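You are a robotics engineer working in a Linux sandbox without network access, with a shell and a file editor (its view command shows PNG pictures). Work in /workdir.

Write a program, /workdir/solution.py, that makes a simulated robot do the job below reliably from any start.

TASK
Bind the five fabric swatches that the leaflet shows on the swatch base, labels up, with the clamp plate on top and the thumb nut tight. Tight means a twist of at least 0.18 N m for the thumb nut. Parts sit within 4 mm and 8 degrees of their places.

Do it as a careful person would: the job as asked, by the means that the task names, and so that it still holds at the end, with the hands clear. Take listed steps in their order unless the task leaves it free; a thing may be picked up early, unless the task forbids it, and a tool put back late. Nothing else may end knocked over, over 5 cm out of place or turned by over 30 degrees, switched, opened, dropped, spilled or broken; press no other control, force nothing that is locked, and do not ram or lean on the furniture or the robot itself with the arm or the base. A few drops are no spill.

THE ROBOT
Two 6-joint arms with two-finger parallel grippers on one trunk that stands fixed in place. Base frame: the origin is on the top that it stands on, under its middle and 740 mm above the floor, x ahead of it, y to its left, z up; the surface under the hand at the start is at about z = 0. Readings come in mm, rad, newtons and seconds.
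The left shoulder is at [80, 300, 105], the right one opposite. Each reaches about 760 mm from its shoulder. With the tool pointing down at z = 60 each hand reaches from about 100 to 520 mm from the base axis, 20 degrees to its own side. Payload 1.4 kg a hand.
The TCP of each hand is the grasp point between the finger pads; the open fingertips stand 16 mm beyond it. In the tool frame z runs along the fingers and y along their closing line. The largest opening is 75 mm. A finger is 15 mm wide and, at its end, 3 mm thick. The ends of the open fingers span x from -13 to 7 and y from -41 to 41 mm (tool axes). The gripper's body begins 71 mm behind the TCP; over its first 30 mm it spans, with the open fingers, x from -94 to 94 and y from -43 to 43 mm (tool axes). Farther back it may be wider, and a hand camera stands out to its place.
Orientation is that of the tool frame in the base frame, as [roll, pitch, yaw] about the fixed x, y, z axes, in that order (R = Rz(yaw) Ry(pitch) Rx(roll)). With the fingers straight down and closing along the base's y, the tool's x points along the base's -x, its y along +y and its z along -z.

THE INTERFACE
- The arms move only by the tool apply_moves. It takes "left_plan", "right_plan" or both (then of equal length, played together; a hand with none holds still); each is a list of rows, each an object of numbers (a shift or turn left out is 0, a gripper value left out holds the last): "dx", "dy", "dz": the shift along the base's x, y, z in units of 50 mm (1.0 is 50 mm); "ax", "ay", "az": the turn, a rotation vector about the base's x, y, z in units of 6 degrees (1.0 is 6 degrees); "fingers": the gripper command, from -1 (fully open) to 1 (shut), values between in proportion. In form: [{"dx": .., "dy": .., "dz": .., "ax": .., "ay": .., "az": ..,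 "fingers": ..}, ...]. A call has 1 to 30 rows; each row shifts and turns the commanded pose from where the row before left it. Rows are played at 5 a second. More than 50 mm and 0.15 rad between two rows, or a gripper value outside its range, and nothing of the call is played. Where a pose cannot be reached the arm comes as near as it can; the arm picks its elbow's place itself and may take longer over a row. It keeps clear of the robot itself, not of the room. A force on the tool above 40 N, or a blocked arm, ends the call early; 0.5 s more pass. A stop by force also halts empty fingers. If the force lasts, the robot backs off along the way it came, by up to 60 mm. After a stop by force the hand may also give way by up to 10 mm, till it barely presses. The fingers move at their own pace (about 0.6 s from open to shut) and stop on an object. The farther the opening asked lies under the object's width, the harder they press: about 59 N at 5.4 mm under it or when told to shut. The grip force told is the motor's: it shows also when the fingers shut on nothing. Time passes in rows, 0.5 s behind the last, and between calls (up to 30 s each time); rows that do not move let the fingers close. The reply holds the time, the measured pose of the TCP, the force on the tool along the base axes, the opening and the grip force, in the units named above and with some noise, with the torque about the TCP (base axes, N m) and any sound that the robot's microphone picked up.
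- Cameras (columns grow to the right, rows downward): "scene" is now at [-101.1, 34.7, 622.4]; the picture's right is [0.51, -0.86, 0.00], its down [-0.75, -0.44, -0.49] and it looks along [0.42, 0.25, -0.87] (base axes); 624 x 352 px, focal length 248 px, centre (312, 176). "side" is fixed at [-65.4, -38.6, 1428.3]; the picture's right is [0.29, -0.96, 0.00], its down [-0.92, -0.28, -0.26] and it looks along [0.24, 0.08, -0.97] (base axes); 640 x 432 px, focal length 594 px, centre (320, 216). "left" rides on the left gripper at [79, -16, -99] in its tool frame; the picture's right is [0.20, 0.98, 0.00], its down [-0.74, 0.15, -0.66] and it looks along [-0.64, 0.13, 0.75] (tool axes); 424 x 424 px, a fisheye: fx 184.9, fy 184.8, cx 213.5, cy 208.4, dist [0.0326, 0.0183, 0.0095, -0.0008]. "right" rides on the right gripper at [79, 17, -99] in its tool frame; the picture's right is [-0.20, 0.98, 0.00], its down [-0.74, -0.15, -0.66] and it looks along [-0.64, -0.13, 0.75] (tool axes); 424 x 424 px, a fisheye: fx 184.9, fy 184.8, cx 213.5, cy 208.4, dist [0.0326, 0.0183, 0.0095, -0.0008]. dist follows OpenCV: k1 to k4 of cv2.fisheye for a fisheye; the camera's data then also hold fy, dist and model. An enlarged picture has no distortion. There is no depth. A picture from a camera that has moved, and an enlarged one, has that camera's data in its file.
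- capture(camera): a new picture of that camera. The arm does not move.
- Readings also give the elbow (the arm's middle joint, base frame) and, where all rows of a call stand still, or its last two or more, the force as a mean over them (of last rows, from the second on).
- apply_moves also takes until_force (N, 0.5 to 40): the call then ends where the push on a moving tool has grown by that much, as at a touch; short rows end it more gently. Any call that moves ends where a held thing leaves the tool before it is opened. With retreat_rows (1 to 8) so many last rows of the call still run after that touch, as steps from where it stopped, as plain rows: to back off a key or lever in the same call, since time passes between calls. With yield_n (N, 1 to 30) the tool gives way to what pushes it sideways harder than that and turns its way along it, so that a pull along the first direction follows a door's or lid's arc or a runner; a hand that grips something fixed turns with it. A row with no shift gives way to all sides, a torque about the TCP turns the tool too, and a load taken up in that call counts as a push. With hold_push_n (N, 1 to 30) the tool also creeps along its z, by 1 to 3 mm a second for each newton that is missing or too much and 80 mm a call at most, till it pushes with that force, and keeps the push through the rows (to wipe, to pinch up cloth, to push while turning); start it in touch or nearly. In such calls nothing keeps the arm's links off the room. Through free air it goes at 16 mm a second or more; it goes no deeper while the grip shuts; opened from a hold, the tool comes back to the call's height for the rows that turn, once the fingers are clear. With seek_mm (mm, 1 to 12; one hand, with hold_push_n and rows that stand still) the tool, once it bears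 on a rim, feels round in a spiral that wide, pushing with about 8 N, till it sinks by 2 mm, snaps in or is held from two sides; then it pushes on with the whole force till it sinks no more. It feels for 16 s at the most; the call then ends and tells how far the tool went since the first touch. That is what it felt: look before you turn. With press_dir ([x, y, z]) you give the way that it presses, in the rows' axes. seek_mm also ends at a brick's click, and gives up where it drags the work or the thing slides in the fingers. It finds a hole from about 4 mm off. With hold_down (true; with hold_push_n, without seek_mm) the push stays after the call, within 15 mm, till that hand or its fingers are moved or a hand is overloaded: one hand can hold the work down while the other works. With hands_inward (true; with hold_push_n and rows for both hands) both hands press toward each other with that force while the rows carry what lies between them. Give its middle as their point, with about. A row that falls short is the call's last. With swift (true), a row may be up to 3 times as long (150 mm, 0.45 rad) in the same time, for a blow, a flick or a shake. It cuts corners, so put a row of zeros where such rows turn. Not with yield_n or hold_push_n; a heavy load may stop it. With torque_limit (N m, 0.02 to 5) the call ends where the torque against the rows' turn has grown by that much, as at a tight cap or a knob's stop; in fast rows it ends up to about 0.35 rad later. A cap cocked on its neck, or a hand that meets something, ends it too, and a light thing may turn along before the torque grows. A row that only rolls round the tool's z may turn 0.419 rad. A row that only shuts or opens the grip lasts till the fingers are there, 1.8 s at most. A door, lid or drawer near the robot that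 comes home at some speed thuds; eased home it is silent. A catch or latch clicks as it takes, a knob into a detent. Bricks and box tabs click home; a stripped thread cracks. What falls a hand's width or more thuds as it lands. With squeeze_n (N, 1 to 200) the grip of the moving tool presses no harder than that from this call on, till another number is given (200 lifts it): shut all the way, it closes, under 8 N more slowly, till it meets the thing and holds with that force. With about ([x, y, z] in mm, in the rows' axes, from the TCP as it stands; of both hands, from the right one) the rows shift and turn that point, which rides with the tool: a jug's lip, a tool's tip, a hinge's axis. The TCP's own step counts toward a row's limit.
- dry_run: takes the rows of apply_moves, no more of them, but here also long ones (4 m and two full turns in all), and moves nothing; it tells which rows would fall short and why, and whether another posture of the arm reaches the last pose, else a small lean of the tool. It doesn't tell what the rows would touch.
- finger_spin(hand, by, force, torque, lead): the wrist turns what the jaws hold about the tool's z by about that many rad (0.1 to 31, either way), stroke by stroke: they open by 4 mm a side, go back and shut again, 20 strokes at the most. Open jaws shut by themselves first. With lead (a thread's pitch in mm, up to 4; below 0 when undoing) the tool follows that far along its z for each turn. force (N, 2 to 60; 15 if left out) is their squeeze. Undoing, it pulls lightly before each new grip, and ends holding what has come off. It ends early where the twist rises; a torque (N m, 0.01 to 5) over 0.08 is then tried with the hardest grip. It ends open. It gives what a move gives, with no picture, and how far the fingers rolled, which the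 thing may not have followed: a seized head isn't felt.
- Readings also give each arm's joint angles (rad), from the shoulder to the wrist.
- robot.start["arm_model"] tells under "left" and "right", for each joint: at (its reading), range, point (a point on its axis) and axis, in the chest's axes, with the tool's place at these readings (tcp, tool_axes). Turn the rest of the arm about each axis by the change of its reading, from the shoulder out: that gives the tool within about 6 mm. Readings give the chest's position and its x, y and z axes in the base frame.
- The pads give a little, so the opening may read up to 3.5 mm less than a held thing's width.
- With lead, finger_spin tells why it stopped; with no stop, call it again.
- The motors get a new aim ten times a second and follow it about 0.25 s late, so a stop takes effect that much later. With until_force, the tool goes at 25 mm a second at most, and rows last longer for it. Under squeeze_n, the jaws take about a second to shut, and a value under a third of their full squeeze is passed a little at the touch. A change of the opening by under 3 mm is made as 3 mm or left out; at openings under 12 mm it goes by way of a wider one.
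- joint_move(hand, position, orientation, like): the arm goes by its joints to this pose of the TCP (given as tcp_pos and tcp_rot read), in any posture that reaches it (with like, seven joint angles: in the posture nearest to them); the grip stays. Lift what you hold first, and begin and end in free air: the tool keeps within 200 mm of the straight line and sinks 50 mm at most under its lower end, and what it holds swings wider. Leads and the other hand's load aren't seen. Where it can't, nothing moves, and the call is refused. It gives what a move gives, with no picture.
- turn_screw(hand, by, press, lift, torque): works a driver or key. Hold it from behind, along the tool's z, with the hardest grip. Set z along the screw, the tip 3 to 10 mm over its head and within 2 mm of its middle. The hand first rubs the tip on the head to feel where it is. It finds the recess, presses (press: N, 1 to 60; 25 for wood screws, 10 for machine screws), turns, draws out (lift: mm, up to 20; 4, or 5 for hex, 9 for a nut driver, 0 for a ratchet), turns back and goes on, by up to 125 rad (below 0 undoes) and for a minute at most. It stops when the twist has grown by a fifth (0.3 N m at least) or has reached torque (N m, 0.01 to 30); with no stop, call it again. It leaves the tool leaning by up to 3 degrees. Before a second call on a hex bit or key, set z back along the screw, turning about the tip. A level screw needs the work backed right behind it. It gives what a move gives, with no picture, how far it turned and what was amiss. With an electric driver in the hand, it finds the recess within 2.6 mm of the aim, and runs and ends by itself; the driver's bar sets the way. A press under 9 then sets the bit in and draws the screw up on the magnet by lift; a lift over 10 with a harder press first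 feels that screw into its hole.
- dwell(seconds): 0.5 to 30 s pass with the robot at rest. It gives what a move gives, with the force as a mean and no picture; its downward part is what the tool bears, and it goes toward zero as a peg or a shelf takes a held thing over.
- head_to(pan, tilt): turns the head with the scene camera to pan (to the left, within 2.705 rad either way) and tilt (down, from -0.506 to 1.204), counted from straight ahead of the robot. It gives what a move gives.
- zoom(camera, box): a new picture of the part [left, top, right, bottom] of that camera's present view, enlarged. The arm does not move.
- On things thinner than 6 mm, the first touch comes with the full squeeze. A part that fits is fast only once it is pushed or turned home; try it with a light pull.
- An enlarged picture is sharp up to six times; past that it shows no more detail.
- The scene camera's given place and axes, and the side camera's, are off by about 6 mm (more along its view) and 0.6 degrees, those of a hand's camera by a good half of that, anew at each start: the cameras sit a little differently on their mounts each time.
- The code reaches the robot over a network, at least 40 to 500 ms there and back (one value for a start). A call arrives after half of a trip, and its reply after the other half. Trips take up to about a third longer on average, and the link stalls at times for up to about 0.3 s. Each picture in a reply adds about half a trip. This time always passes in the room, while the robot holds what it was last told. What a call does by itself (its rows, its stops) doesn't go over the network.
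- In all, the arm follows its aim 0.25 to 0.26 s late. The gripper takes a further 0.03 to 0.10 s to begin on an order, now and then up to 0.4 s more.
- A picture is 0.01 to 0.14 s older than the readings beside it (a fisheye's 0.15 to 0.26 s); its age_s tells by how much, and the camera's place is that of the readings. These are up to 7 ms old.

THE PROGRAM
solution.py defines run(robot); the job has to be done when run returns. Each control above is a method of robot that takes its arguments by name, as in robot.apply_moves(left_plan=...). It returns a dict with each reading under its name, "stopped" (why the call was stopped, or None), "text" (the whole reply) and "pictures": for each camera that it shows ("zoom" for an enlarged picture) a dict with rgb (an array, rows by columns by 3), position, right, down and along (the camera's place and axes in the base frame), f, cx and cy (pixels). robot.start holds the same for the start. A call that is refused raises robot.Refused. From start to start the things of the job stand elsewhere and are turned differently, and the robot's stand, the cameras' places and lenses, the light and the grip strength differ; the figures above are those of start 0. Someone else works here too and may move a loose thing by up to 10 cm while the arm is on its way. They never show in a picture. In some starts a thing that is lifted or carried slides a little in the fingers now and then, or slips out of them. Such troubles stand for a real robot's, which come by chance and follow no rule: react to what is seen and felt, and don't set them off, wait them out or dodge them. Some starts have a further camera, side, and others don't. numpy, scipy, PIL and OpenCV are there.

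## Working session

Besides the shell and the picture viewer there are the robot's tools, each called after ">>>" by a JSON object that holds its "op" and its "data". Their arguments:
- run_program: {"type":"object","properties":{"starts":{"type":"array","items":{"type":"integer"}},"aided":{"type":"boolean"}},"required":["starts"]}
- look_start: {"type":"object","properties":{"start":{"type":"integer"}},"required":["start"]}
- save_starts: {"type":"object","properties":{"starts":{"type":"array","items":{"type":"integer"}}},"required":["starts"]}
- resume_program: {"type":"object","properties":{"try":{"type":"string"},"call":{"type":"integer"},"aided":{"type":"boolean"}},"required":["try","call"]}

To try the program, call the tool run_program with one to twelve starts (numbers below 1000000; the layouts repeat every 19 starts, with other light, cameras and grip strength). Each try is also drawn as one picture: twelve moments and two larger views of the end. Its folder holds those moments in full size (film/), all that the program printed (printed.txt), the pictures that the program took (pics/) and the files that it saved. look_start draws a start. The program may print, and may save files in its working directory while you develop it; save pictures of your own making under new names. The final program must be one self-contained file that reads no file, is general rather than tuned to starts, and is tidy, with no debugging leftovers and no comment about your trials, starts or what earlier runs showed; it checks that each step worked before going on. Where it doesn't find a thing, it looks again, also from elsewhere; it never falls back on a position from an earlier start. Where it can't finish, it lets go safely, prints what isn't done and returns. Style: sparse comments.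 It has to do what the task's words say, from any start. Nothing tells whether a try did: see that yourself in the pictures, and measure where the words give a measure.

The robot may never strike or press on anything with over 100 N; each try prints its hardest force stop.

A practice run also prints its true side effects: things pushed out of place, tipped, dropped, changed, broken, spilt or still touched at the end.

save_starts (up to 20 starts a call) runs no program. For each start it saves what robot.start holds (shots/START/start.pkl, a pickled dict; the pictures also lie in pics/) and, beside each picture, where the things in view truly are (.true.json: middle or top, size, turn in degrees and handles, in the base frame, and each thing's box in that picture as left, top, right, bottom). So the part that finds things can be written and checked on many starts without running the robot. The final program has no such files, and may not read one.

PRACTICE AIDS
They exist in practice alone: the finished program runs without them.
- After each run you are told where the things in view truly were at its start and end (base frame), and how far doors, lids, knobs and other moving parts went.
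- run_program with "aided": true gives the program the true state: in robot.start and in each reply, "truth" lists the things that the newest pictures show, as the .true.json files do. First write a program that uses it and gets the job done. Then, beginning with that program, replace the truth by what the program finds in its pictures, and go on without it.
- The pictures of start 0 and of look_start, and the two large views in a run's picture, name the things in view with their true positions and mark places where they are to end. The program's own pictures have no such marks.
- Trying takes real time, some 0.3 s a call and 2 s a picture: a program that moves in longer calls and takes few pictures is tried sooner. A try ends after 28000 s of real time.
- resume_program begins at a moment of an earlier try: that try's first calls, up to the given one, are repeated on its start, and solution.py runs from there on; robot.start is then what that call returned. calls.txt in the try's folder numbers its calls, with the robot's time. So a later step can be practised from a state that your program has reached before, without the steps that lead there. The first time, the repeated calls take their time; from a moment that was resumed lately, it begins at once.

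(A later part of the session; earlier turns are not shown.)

```bash
cd /workdir; cat src/[a-y]_*.py > solution.py; python3 -m py_compile solution.py && python3 tools/lint.py; wc -l solution.py; grep -n "open(\|pickle\|np.load\|imread\|imwrite\|truth" solution.py; cat runs/047_start64/printed.txt | tail -30; cat src/g_job.py
```

```text
2224 solution.py
Not done: the label of the brown swatch is not seen.
END 7 calls 703 pecks 8 15 real 1398 MB 288 drops 4 T 0


# ---------------------------------------------------------------- the job

TWIST = 0.33
LOOKOUTS = [(0.0, 0.15, 0.0), (0.75, 0.2, 0.6), (-0.5, 0.0, -1.0), (-1.0, -0.15, 0.0), (1.2, 0.0, 0.0),
            (0.3, 0.35, -0.9), (-0.3, 0.35, 0.9), (0.4, -0.3, 1.9), (-0.6, -0.3, -1.9)]
CATCH = np.exp(-(norm(OFFSETS[:, None] - OFFSETS) / 1.2) ** 4)


class Job:
    def __init__(self, robot):
        self.world = World()
        self.body = Body(robot, self.world)
        self.planner = Planner(self.world, self.body.reaches)
        self.troubles = Failed, robot.Refused
        self.fallen = {}
        self.bias = {}
        self.drag = [0.1]
        self.searches = 0
        self.tight = False

    # ------------------------------------------------------------ looking

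    def missing(self):
        return [name for name in ["base"] + ORDER + ["nut"] if name not in self.world.holder]

    def todo(self):
        return [name for name in ORDER + ["nut"] if name not in self.world.stack()]

    def lose(self, name):
        self.fallen[name] = self.world.pose(name)
        self.world.forget(name)

    def study(self, views):
        """Checks the known things against the views and looks for the others. Returns those that were seen."""
        world, camera = self.world, views[0].camera
        verdict = world.fit(views, THINGS)
        seen = [name for name in verdict if verdict[name]]
        doubted = {name: world.pose(name) for name in verdict if name not in seen and world.holder[name] is None}
        for name in doubted:
            world.forget(name)
        sought = [name for name in THINGS if name not in world.holder]
        if not sought:
            return seen
        top = TopView(world, views)
        top.cover([solid for name in world.known() for solid in world.solids(name)])
        seen += [name for name in sought if name not in self.fallen and top.find(name)]
        for name in sorted(sought, key=lambda name: name in self.fallen):
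            if name in self.fallen and top.find_fallen(name, self.fallen[name], partial(self.body.close_up, camera)):
                seen.append(name)
            if name in doubted and name not in seen:
                world.put(name, doubted[name])
        return seen

    def look(self, hand):
        seen = self.study([self.body.view(hand)])
        for name in seen:
            self.count_if_seated(name)
        return seen

    def count_if_seated(self, name):
        """Counts a part to the stack if it has come down on the posts by itself."""
        if name not in self.todo()[:1] or not self.world.propped(name) or "base" not in self.world.holder:
            return
        for seat in seats(name):
            off = inv(self.world.pose("base")) @ self.world.pose(name) @ seat
            z = np.clip(off[2, 3], level(name), POSTS[0][1] - 2) if name == "nut" else level(name)
            if norm(off[:3, 3] - (0, 0, z)) < 3.5 and norm(rotvec(off)) < (12 if name == "nut" else 5) * DEG:
                self.world.put(name, pose((0, 0, z)), "base")
                self.fallen.pop(name, None)
                return

    def reconsider(self, name, hand):
        """Tries all the ways in which a fallen part can lie where it was seen. Returns whether one is borne out."""
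        world, thing, T = self.world, THINGS[name], self.world.pose(name)
        top = apply(T, thing.middle) + (0, 0, thing.middle[2])
        world.forget(name)
        view = self.body.view(hand)
        world.fit([view], THINGS)
        judge = TopView(world, [self.body.close_up(hand, [top]) if name == "nut" else view])
        if not judge.confirm(name, [T, *judge.poses(name, top, heading(T), True)]):
            return False
        self.count_if_seated(name)
        return True

    def inspect(self, hand, names, points):
        """Measures things closely. Returns whether all of them are about where they were thought to be."""
        riders = [part for part in self.world.stack() if "base" in names and part not in names]
        verdict = self.world.fit([self.body.close_up(hand, points)], names + riders, names)
        return all(verdict.get(name) for name in names)

    def overview(self):
        """Looks over the table with the head's camera, in enlarged tiles."""
        world, body = self.world, self.body
        body.note(body.robot.head_to(pan=0.2 * math.sin(2 * self.searches), tilt=0.95))
        whole = body.view("scene")
        if world.leaflet is None:
            world.leaflet = find_leaflet(world, whole)
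        pixels = whole.project(apply(inv(world.eye(whole)), corners((0, -650, 0), (680, 750, 0))))
        lo, hi = np.clip([pixels.min(0), pixels.max(0)], 0, whole.size)
        tile = (hi - lo) / (3, 2)
        starts = [lo + tile * k for k in itertools.product(range(3), range(2))]
        self.study([body.view("scene", [*np.maximum(a - 5, 0), *np.minimum(a + tile + 5, whole.size)]) for a in starts])

    def unlabelled(self):
        """The bound swatches that look plain where their label should be."""
        world = self.world
        swatches = [name for name in ORDER[:-1] if name in world.stack() and name in world.known()]
        if not swatches:
            return []
        view = self.body.close_up("scene", apply(world.pose("base"), THINGS["base"].footprint))
        world.fit([view], ["base"] + world.stack())

        def contrast(name):
            spots = apply(world.pose(name), OFFSETS * (2, 5, 0) + (THINGS[name].label, 0, THICK))
            return np.log(view.sample(view.project(apply(inv(world.eye(view)), spots))).mean(-1) + 8).std()

        return [name for name in swatches if contrast(name) < 0.07]

    def prepare(self):
        """Finds the fingertips in the hands' pictures and swings both arms out of the head's view."""
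        world, body = self.world, self.body
        for hand in SIDE:
            body.view(hand)
            tips = np.vstack([points for points, _, _ in jaw_edges()])
            any(world.fit([body.close_up(hand, apply(world.tool(hand), tips))], [hand]).get(hand) for _ in range(3))
        body.move({hand: body.swing(hand, [q, np.r_[q[0], PARK[1:]], PARK]) for hand, q in world.q.items()}, 3)

    def lookouts(self, hands):
        """Hands and joint angles to look from: first over the places where parts fell, then all over the table."""
        stands = []
        for name in set(self.fallen) & set(self.missing()):
            hand = min(hands, key=lambda hand: norm(self.fallen[name][:3, 3] - shoulder(hand)))
            x, y, _ = apply(self.fallen[name], THINGS[name].middle) - shoulder(hand)
            lean = np.clip((math.hypot(x, y) - 280) / 264, -0.3, 0.45)
            stands += [((-SIDE[hand] * math.atan2(y, x), lean, roll), hand) for roll in (0, 1.4, -1.4)]
        for (turn, lean, roll), hand in stands + list(itertools.product(LOOKOUTS, hands)):
            turn += 0.2 * math.sin(2 * self.searches)
            yield hand, np.array([turn, lean, 1.68 - lean, 1.46, 1.57, roll])

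    def search(self):
        """Looks from one place after another until the base and all parts have been found."""
        world = self.world
        free = [hand for hand in SIDE if not world.held(hand)]
        for hand in free:
            if self.fallen and abs(world.q[hand] - PARK).max() > 0.1:
                self.rise(hand, 150)
                self.look(hand)
                if not self.missing():
                    return
            self.go(hand, PARK)
        self.overview()
        for hand, q in self.lookouts(free) if world.leaflet is not None else []:
            if not self.missing():
                break
            try:
                self.go(hand, q)
            except Failed:
                continue
            self.look(hand)
        self.searches = self.searches + 1 if self.missing() or world.leaflet is None else 0
        if self.searches:
            raise Failed("not found: " + ", ".join(self.missing() or ["leaflet"]))

    # ------------------------------------------------------------ moving

    def go(self, hand, q):
        world = self.world
        if abs(world.q[hand] - q).max() < 0.03:
            return
        for other in SIDE:
            if other != hand and q is not PARK and not world.held(other):
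                self.go(other, PARK)
        self.body.follow(hand, self.planner.route(hand, q))

    def travel(self, hand, T):
        q = self.world.joints(hand, T)
        if slack(q) < 0:
            raise FellShort("a pose is out of reach")
        self.go(hand, q)

    def rise(self, hand, height):
        """Lifts the tool straight up to a height, or as far toward it as the arm can."""
        T = self.world.tool(hand)
        for up in np.arange(height - T[2, 3], 2, -5):
            if slack(self.world.joints(hand, shifted(T, (0, 0, up)))) > 0.01:
                self.body.trim = np.zeros(3)
                with contextlib.suppress(FellShort):
                    self.body.line(hand, shifted(T, (0, 0, up)), 10)
                return

    def holds(self, hand, name):
        return abs(self.world.width[hand] - (2 * THINGS[name].hi[1] - 1.2)) < 3.5

    def by_posts(self, points):
        """Whether any of the points is close to the posts, as seen from above."""
        if "base" not in self.world.holder:
            return False
        return norm((points - apply(self.world.pose("base"), (15, 0, 0)))[..., :2]).min() < 60

    # ------------------------------------------------------------ taking and putting down

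    def approach(self, name, hand, G, hover, width=None):
        """Brings the open hand round a thing, by the grip G, looking at it twice on the way."""
        world, body = self.world, self.body
        before, pads = world.pose(name), apply(G, PADS)
        spots = np.clip(pads + corners((-45, -45, -20), (45, 45, 0)), THINGS[name].lo, THINGS[name].hi)

        def check(seen):
            if world.holder.get(name):
                raise Failed(f"the {name} part is on the stack already")
            if not seen:
                if name == "nut":
                    self.fallen[name] = before
                world.forget(name)
                raise Failed(f"the {name} part is not where it was")
            self.keep_turn(name, before)
            goal = world.pose(name) @ G
            if norm((goal - world.tool(hand))[:2, 3]) > 30 or norm(rotvec(goal @ inv(world.tool(hand)))) > 0.22:
                raise Failed(f"the {name} part has been moved")
            return goal

        body.fingers(hand, OPEN)
        self.travel(hand, shifted(before @ G, (0, 0, hover)))
        world.loosen(name)
        if name in self.fallen:
            goal = check(self.reconsider(name, hand))
        else:
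            goal = check(name in self.look(hand) or self.inspect(hand, [name], apply(before, spots)))
        width = self.planner.opening(hand, goal, [name] + world.stack() * (name == "base"), 0, width)
        if not width:
            raise Failed(f"there is no room round the {name} part")
        low = hover if name == "base" else 22
        body.line(hand, shifted(goal, (0, 0, low)))
        world.loosen(name, 0.4 if world.propped(name) else 0.7)
        goal = check(self.inspect(hand, [name], apply(world.pose(name), spots)) or name in self.look(hand))
        if norm((goal - world.tool(hand))[:2, 3]) > 12:
            raise Failed(f"the {name} part has been moved")
        if width < OPEN:
            body.fingers(hand, width)
        error = body.steer(hand, goal, [low - 4, *np.arange(low - 9, 8, -12), 8, 4, 0], PADS)
        if norm(error) > 2.5:
            error = body.steer(hand, goal, (18, 14, 11, 8, 4, 0), PADS)
        if norm(error) > 4.5:
            raise Failed(f"the hand does not get round the {name} part")

    def keep_turn(self, name, before):
        """Of the turns that leave a part as it is, takes the one nearest to an earlier pose."""
        T = self.world.pose(name)
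        seat = min(seats(name), key=lambda seat: abs(wrap(heading(T @ seat) - heading(before))))
        if name == "nut":
            seat = flat(0, 0, heading(inv(T) @ before))
        self.world.relabel(name, seat)

    def take(self, name, hand, G):
        world, body = self.world, self.body
        self.approach(name, hand, G, HOVER)
        body.fingers(hand, 0, squeeze_n=200)
        if not self.holds(hand, name):
            raise Failed(f"the grip missed the {name} part")
        T, propped = world.pose(name), world.propped(name)
        off = inv(world.tool(hand)) @ T @ G
        world.put(name, twist(np.r_[off[:3, 3], rotvec(off)] * (1, 0, 1, 0, 1, 0)) @ inv(G), hand)
        self.fallen.pop(name, None)
        height = world.tool(hand)[2, 3] + HOVER - 5
        if propped and self.by_posts(apply(T, THINGS[name].footprint)):
            height = max(height, 122)
            if slope(T) < 15 * DEG:
                body.line(hand, flat(T[0, 3], T[1, 3], heading(T), T[2, 3] + 4) @ inv(world.own(name)), 3)
        self.rise(hand, height)
        if not self.holds(hand, name):
            raise Failed(f"the {name} part slipped out")

    def put_down(self, name, hand, spot):
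        world, body = self.world, self.body
        self.travel(hand, shifted(spot @ inv(world.own(name)), (0, 0, HOVER - 10)))
        world.loosen(name)
        self.look(hand)
        goal, points = spot @ inv(world.own(name)), apply(spot, THINGS[name].footprint)
        goal = shifted(goal, (0, 0, max(0, -apply(goal, TIPS)[:, 2].min())))
        width = self.planner.opening(hand, goal, [name], 0)
        if not width or min(distance(solid, points).min() for solid in self.planner.obstacles()) < 2:
            raise Failed("the place is no longer free")
        error = body.steer(hand, goal, (20, 12, 6, 2, -1), PADS)
        if error[2] < -7:
            raise Failed(f"the {name} part does not come down on the table")
        T = world.pose(name)
        body.fingers(hand, width)
        if slope(spot) > DEG:
            self.lose(name)
        else:
            world.put(name, flat(T[0, 3], T[1, 3], heading(T)))
        self.rise(hand, goal[2, 3] + HOVER)

    def push(self, name):
        """Pushes a part along with the fingertips."""
        world, body = self.world, self.body
        try:
            hand, G, shift = self.planner.push(name)
        except Failed:
            self.lose(name)
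            raise
        with self.planner.trying(hand, world.pose(name) @ G):
            self.approach(name, hand, G, HOVER, PUSH_OPENING)
            start = world.pose(name) @ G
            self.lose(name)
            for share in (1, 1 - 8 / norm(shift)):
                body.line(hand, shifted(start, share * shift), 4)
        self.rise(hand, start[2, 3] + HOVER)

    def shift_base(self):
        """Slides the base to where a hand can work over its posts, after clearing its way."""
        world, body = self.world, self.body
        hand, G, goal, blockers, swept = self.planner.shift()
< truncated lines 319-334 >
...lag * min(1, 12 / norm(lag))
                    body.line(hand, goal @ G, 4)
        finally:
            T = world.tool(hand) @ inv(held)
            world.put("base", flat(T[0, 3], T[1, 3], heading(T)))
        body.trim = trim
        body.line(hand, world.pose("base") @ G, 4, 1)
        body.fingers(hand, OPEN)
        self.rise(hand, G[2, 3] + 62)
        self.look(hand)

    # ------------------------------------------------------------ binding

    def over(self, name, offset, yaw=0.0):
        """The tool's pose that puts a held part at an offset in the base's frame."""
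        return self.world.pose("base") @ flat(offset[0], offset[1], yaw, offset[2]) @ inv(self.world.own(name))

    def offset(self, name):
        return (inv(self.world.pose("base")) @ self.world.pose(name))[:3, 3]

    def post_points(self):
        top = BASE_TOP + THICK * len(self.world.stack())
        return apply(self.world.pose("base"), corners((-25, -34, top - 10), (45, 34, POSTS[0][1])))

    def sight(self, name, hand):
        """Holds the part beside the posts and measures both in one picture."""
        world = self.world
        for attempt in range(5):
            quality, seat = self.planner.binding_quality(name, hand, inv(world.own(name)))
            if quality < -0.03:
                break
            world.relabel(name, inv(seat))
            beside = aside(name, hand, inv(world.own(name))) + (6 * attempt, 0, 0)
            way = world.pose("base")[:3, 3] - shoulder(hand)
            self.travel(hand, shifted(self.over(name, beside), (-0.02 * way[1], 0.02 * way[0], 6)))
            before = world.pose("base")
            world.loosen("base", 0.5 + attempt / 2)
            world.loosen(name, 1 + attempt)
            if "base" not in self.look(hand) and attempt > 0:
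                self.rise(hand, 200)
                if "base" not in self.look(hand):
                    world.forget("base")
                    self.search()
                continue
            if not close(world.pose("base"), before, 15, 8.6):
                continue
            self.body.line(hand, self.over(name, beside), rest=3)
            world.loosen("base", 0.25)
            world.loosen(name, 0.5)
            holes = np.clip(corners((-20, -28, 0), (45, 28, 14)), THINGS[name].lo, THINGS[name].hi)
            if self.inspect(hand, ["base", name], np.vstack([self.post_points(), apply(world.pose(name), holes)])):
                return
        raise Failed(f"the {name} part cannot be lined up with the posts")

    def press(self, name, hand, offset, yaw):
        """Presses the part lightly on a post whose top is at the offset. Returns how far it sinks below that top."""
        for depth in (5, 7.5, 10):
            self.body.line(hand, self.over(name, offset - (0, 0, depth), yaw), 2, 1)
            sunk = offset[2] - self.offset(name)[2]
            if sunk > 5 or depth - sunk > 3.6:
                break
        return sunk

    def peck(self, name, hand, post, offset, yaw=0.0):
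        """Tries the part on a post at an offset. Returns where it came down and how far it sank."""
        body, offset = self.body, offset + (0, 0, POSTS[post][1])
        hole, goal = self.world.own(name)[:3, 3], self.over(name, offset, yaw)
        heights = (7, 5.5, 4, 2.5) if post else (12, 9, 6.5, 4.5, 3)
        for attempt in range(4):
            error = body.steer(hand, goal, heights[-4:] if attempt else heights, hole)
            if norm(error[:2]) < 0.55 + 0.2 * attempt:
                break
            body.trim += 0.7 * error * (1, 1, 0)
        before = self.offset(name)
        sunk = self.press(name, hand, offset, yaw)
        return (before + self.offset(name)) * (0.5, 0.5, 0), sunk

    def thread(self, name, hand, tries):
        """Feels for the threaded post with the part's hole, likeliest place first. Returns whether it went on."""
        self.body.line(hand, self.over(name, (0, 0, 101)))
        way = hand, self.world.own(name)[0, 0] > 0
        bias = self.bias.get(way, np.zeros(3)) * (name != "nut")
        odds, needed = np.exp(-norm(OFFSETS - bias) / 0.8), 4.5
        if name == "nut":
            needed = self.peck(name, hand, 0, np.array([0, 4.0, 0]))[1] + 1.3
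        for _ in range(tries):
            place, sunk = self.peck(name, hand, 0, OFFSETS[(CATCH @ odds).argmax()])
            if sunk > needed:
                self.bias[way] = (bias + self.offset(name)) * (0.5, 0.5, 0)
                return True
            if name == "nut":
                needed = min(needed, sunk + 1.3)
            odds *= 1 - 0.95 * np.exp(-(norm(OFFSETS - place) / 1.3) ** 4)
        return False

    def centre(self, name, hand, side):
        """Leans the part's hole on the threaded post from four sides. Returns the offset in the middle."""
        middle = self.offset(name) * (1, 1, 0)
        for axis, way in enumerate(np.eye(3)[:2]):
            ends = []
            for push in (4.5 * side, -4.5 * side):
                self.body.line(hand, self.over(name, middle + push * way + (0, 0, POSTS[1][1] + 4)), 2, 1)
                ends.append(self.offset(name)[axis])
            middle[axis] = np.mean(ends)
        return middle

    def thread_second(self, name, hand):
        """Feels for the second post by turning a part that is on the threaded post. Returns whether it went on."""
        entry = self.offset(name) * (1, 1, 0)
        if self.press(name, hand, entry + (0, 0, POSTS[1][1]), 0) > 4:
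            return True
        for side, share in ((1, 0.25), (-1, 0.25), (1, 0.7), (-1, 0)):
            self.body.line(hand, self.over(name, self.offset(name) * (1, 1, 0) + (0, 0, POSTS[1][1] + 5)), 3, 0)
            middle = self.centre(name, hand, side)
            middle[0] += share * (entry[0] - middle[0])
            if any(self.peck(name, hand, 1, middle, side * turn * DEG)[1] > 4 for turn in (0.8, 2, 3.2, 4.4)):
                return True
        return False

    def lower(self, name, hand):
        """Leads a part that is on both posts down to the stack and leaves it there."""
        world, body, offset = self.world, self.body, self.offset(name) * (1, 1, 0)
        for depth in (1, 4, 7):
            body.line(hand, self.over(name, offset + (0, 0, level(name) - depth)), 4)
            if self.offset(name)[2] < level(name) + 0.5 * depth:
                break
        else:
            raise Failed(f"the {name} part sticks on the posts")
        body.fingers(hand, OPEN)
        world.put(name, pose((0, 0, level(name))), "base")
        self.rise(hand, 120)
        world.loosen("base", 0.5)
        if not self.inspect(hand, ["base", name], self.post_points()) and name not in self.look(hand):
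            self.lose(name)
            raise Failed(f"the {name} part is not seen on the stack")

    def bind(self, name, hand):
        for tries in (4, 7, 10):
            self.sight(name, hand)
            if self.thread(name, hand, tries):
                if name == "nut":
                    return self.start_nut(hand)
                if self.thread_second(name, hand):
                    return self.lower(name, hand)
            self.rise(hand, self.over(name, (0, 0, 101))[2, 3])
        raise Failed(f"the {name} part does not go onto the posts")

    def in_reach(self):
        return self.planner.workable(self.world.pose("base"), 405 if self.world.stack() else 387)

    def carry(self, name, shunned=None):
        if name != self.todo()[0] or not self.in_reach():
            shunned = shunned or []
        try:
            name, hand, G, spot = self.planner.carry(name, shunned)
        except HemmedIn as part:
            return self.push(str(part))
        if not self.world.held(hand):
            with self.planner.trying(hand, self.world.pose(name) @ G):
                self.take(name, hand, G)
        if spot is None:
            return self.bind(name, hand)
        with self.planner.trying(hand, spot @ G):
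            self.put_down(name, hand, spot)

    # ------------------------------------------------------------ the nut

    def turn(self, hand, G, start, end, step=0.12, **options):
        """Swings a tool that is at G in the base's frame about the threaded post. Returns the turn it has got to."""
        body, base = self.body, self.world.pose("base")
        yaws = np.linspace(start, end, math.ceil(abs(end - start) / step) + 1)[1:].tolist() or [end]
        path = [shifted(body.as_read(hand, base @ flat(0, 0, yaw) @ G), body.trim) for yaw in yaws]
        stopped = body.play({hand: body.straight(hand, path[0], 10) + path[1:]}, **options)
        if stopped and "torque" not in stopped:
            raise Failed(stopped)
        return self.turned(hand, G, (start + end) / 2) if stopped else end

    def turned(self, hand, G, near=0.0):
        return near + wrap(heading(inv(self.world.pose("base")) @ self.world.tool(hand) @ inv(G)) - near)

    def start_nut(self, hand):
        """Turns the nut, which has just sunk onto the post, back a little and then into its thread."""
        world = self.world
        G = pose(self.offset("nut") - (0, 0, 2)) @ inv(world.own("nut"))
        world.put("nut", pose((0, 0, POSTS[0][1] - 3)), "base")
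        yaws = self.planner.arc(hand, G)
        if len(yaws):
            self.turn(hand, G, 0, yaws[0])
            self.turn(hand, G, yaws[0], yaws[-1], torque_limit=0.25)
        self.body.fingers(hand, NUT_OPENING)

    def see_nut(self, hand):
        """Measures where the post is and how far down the nut has come."""
        world = self.world
        for share in (0.4, 1.0):
            world.loosen("base", share)
            if self.inspect(hand, ["base", "nut"], self.post_points()):
                return
            self.rise(hand, 135)
            self.look(hand)
        if "base" in self.look(hand):
            self.lose("nut")
        else:
            world.forget("base")
        raise Failed("the nut is not seen on the post")

    def screw(self):
        """Turns the nut on by one stroke, and tightens it once it bears on the plate."""
        world, body = self.world, self.body
        hand, G, yaws = self.planner.turner()
        first, last = yaws[0], yaws[-1]
        if norm((world.tool(hand) - world.pose("base") @ G)[:3, 3]) < 10:
            self.turn(hand, G, self.turned(hand, G), first)
        else:
            body.fingers(hand, NUT_OPENING)
            self.travel(hand, world.pose("base") @ flat(0, 0, first, 30) @ G)
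        self.see_nut(hand)
        goal = world.pose("base") @ flat(0, 0, first) @ G
        gap = (world.tool(hand) - goal)[:3, 3]
        if norm(gap[:2]) > 15:
            raise Failed("the base has been moved")
        body.steer(hand, goal, (24, 18, 12, 7, 3, 0) if gap[2] > 10 else (2, 1, 0), PADS)
        body.fingers(hand, 0, squeeze_n=200)
        if not self.holds(hand, "nut"):
            raise Failed("the grip missed the nut")
        height, yaw = world.own("nut")[2, 3], first
        G = shifted(G, (0, 0, -2 if height > POSTS[0][1] - 4 else -0.5))
        if height > level("nut") + 0.3:
            yaw = self.turn(hand, G, first, last, 0.08, torque_limit=0.15)
        if yaw == last:
            self.drag.append(body.reply[hand + "_torque"][2])
        firm = yaw > last and self.tighten(hand, G, yaw, last)
        if firm and height > level("nut") + 3.8:
            self.turn(hand, G, self.turned(hand, G), first)
            raise Failed("the nut jams before it is down")
        body.fingers(hand, NUT_OPENING)
        world.put("nut", pose((0, 0, max(level("nut"), height - PITCH * (first - last) / (2 * math.pi)))), "base")
        if firm:
            self.rise(hand, 135)
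            self.see_nut(hand)
            self.tight = True

    def tighten(self, hand, G, yaw, last):
        """Turns on in small steps and feels the twist, less the wrist's own friction. Returns whether it is enough."""
        twist_felt, bearing = 0, 0
        while yaw > last:
            step = (4 if twist_felt > 0.1 else 10) * DEG
            yaw = self.turn(hand, G, yaw, max(yaw - step, last), 0.05)
            twist_felt = max(twist_felt, self.body.reply[hand + "_torque"][2] - np.median(self.drag))
            bearing += step * (twist_felt > 0.18)
            if twist_felt > (TWIST if bearing < 70 * DEG else 0.75 * TWIST):
                return True
        return False

    # ------------------------------------------------------------ the whole

    def step(self):
        world = self.world
        held = [name for name in map(world.held, SIDE) if name]
        propped = [name for name in self.planner.loose() if world.propped(name)]
        if held and "base" in world.holder:
            self.carry(held[0])
        elif self.missing() or world.leaflet is None:
            self.search()
        elif propped:
            self.carry(propped[0])
        elif not self.in_reach():
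            self.shift_base()
        elif self.todo():
            self.carry(self.todo()[0])
        else:
            self.screw()

    def recover(self):
        """After a failed step: notes what was lost, lets go of what is not carried, and lifts the hands clear."""
        world, body = self.world, self.body
        body.wait(0.6)
        for hand in SIDE:
            name, T = world.held(hand), world.tool(hand)
            if name and not self.holds(hand, name):
                self.lose(name)
            near = self.by_posts(apply(world.pose(name), THINGS[name].footprint) if world.held(hand) else T[:3, 3])
            if not world.held(hand) and world.width[hand] < 62:
                body.fingers(hand, 66)
            self.rise(hand, 122 if near else 75)

    def work(self):
        failures = 0
        self.prepare()
        for _ in range(120):
            if self.tight or failures > 30 or self.searches > 2:
                break
            try:
                self.step()
            except self.troubles as trouble:
                print(f"Trying again: {trouble}.")
                failures += 1
                with contextlib.suppress(*self.troubles):
                    self.recover()
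        for hand in SIDE:
            self.retire(hand)
        left = [f"the {name} part is not on the posts" for name in self.todo()]
        if not self.tight:
            left.append("the nut is not tight")
        with contextlib.suppress(*self.troubles):
            left += [f"the label of the {name} swatch is not seen" for name in self.unlabelled()]
        print("Not done: " + "; ".join(left) + "." if left else "Done: the swatches are bound and the nut is tight.")

    def retire(self, hand):
        """Puts down what the hand still holds and takes it away."""
        for _ in range(4):
            with contextlib.suppress(*self.troubles):
                self.recover()
                if self.world.held(hand):
                    self.carry(self.world.held(hand), [])
                return self.go(hand, PARK)


def run(robot):
    Job(robot).work()
```

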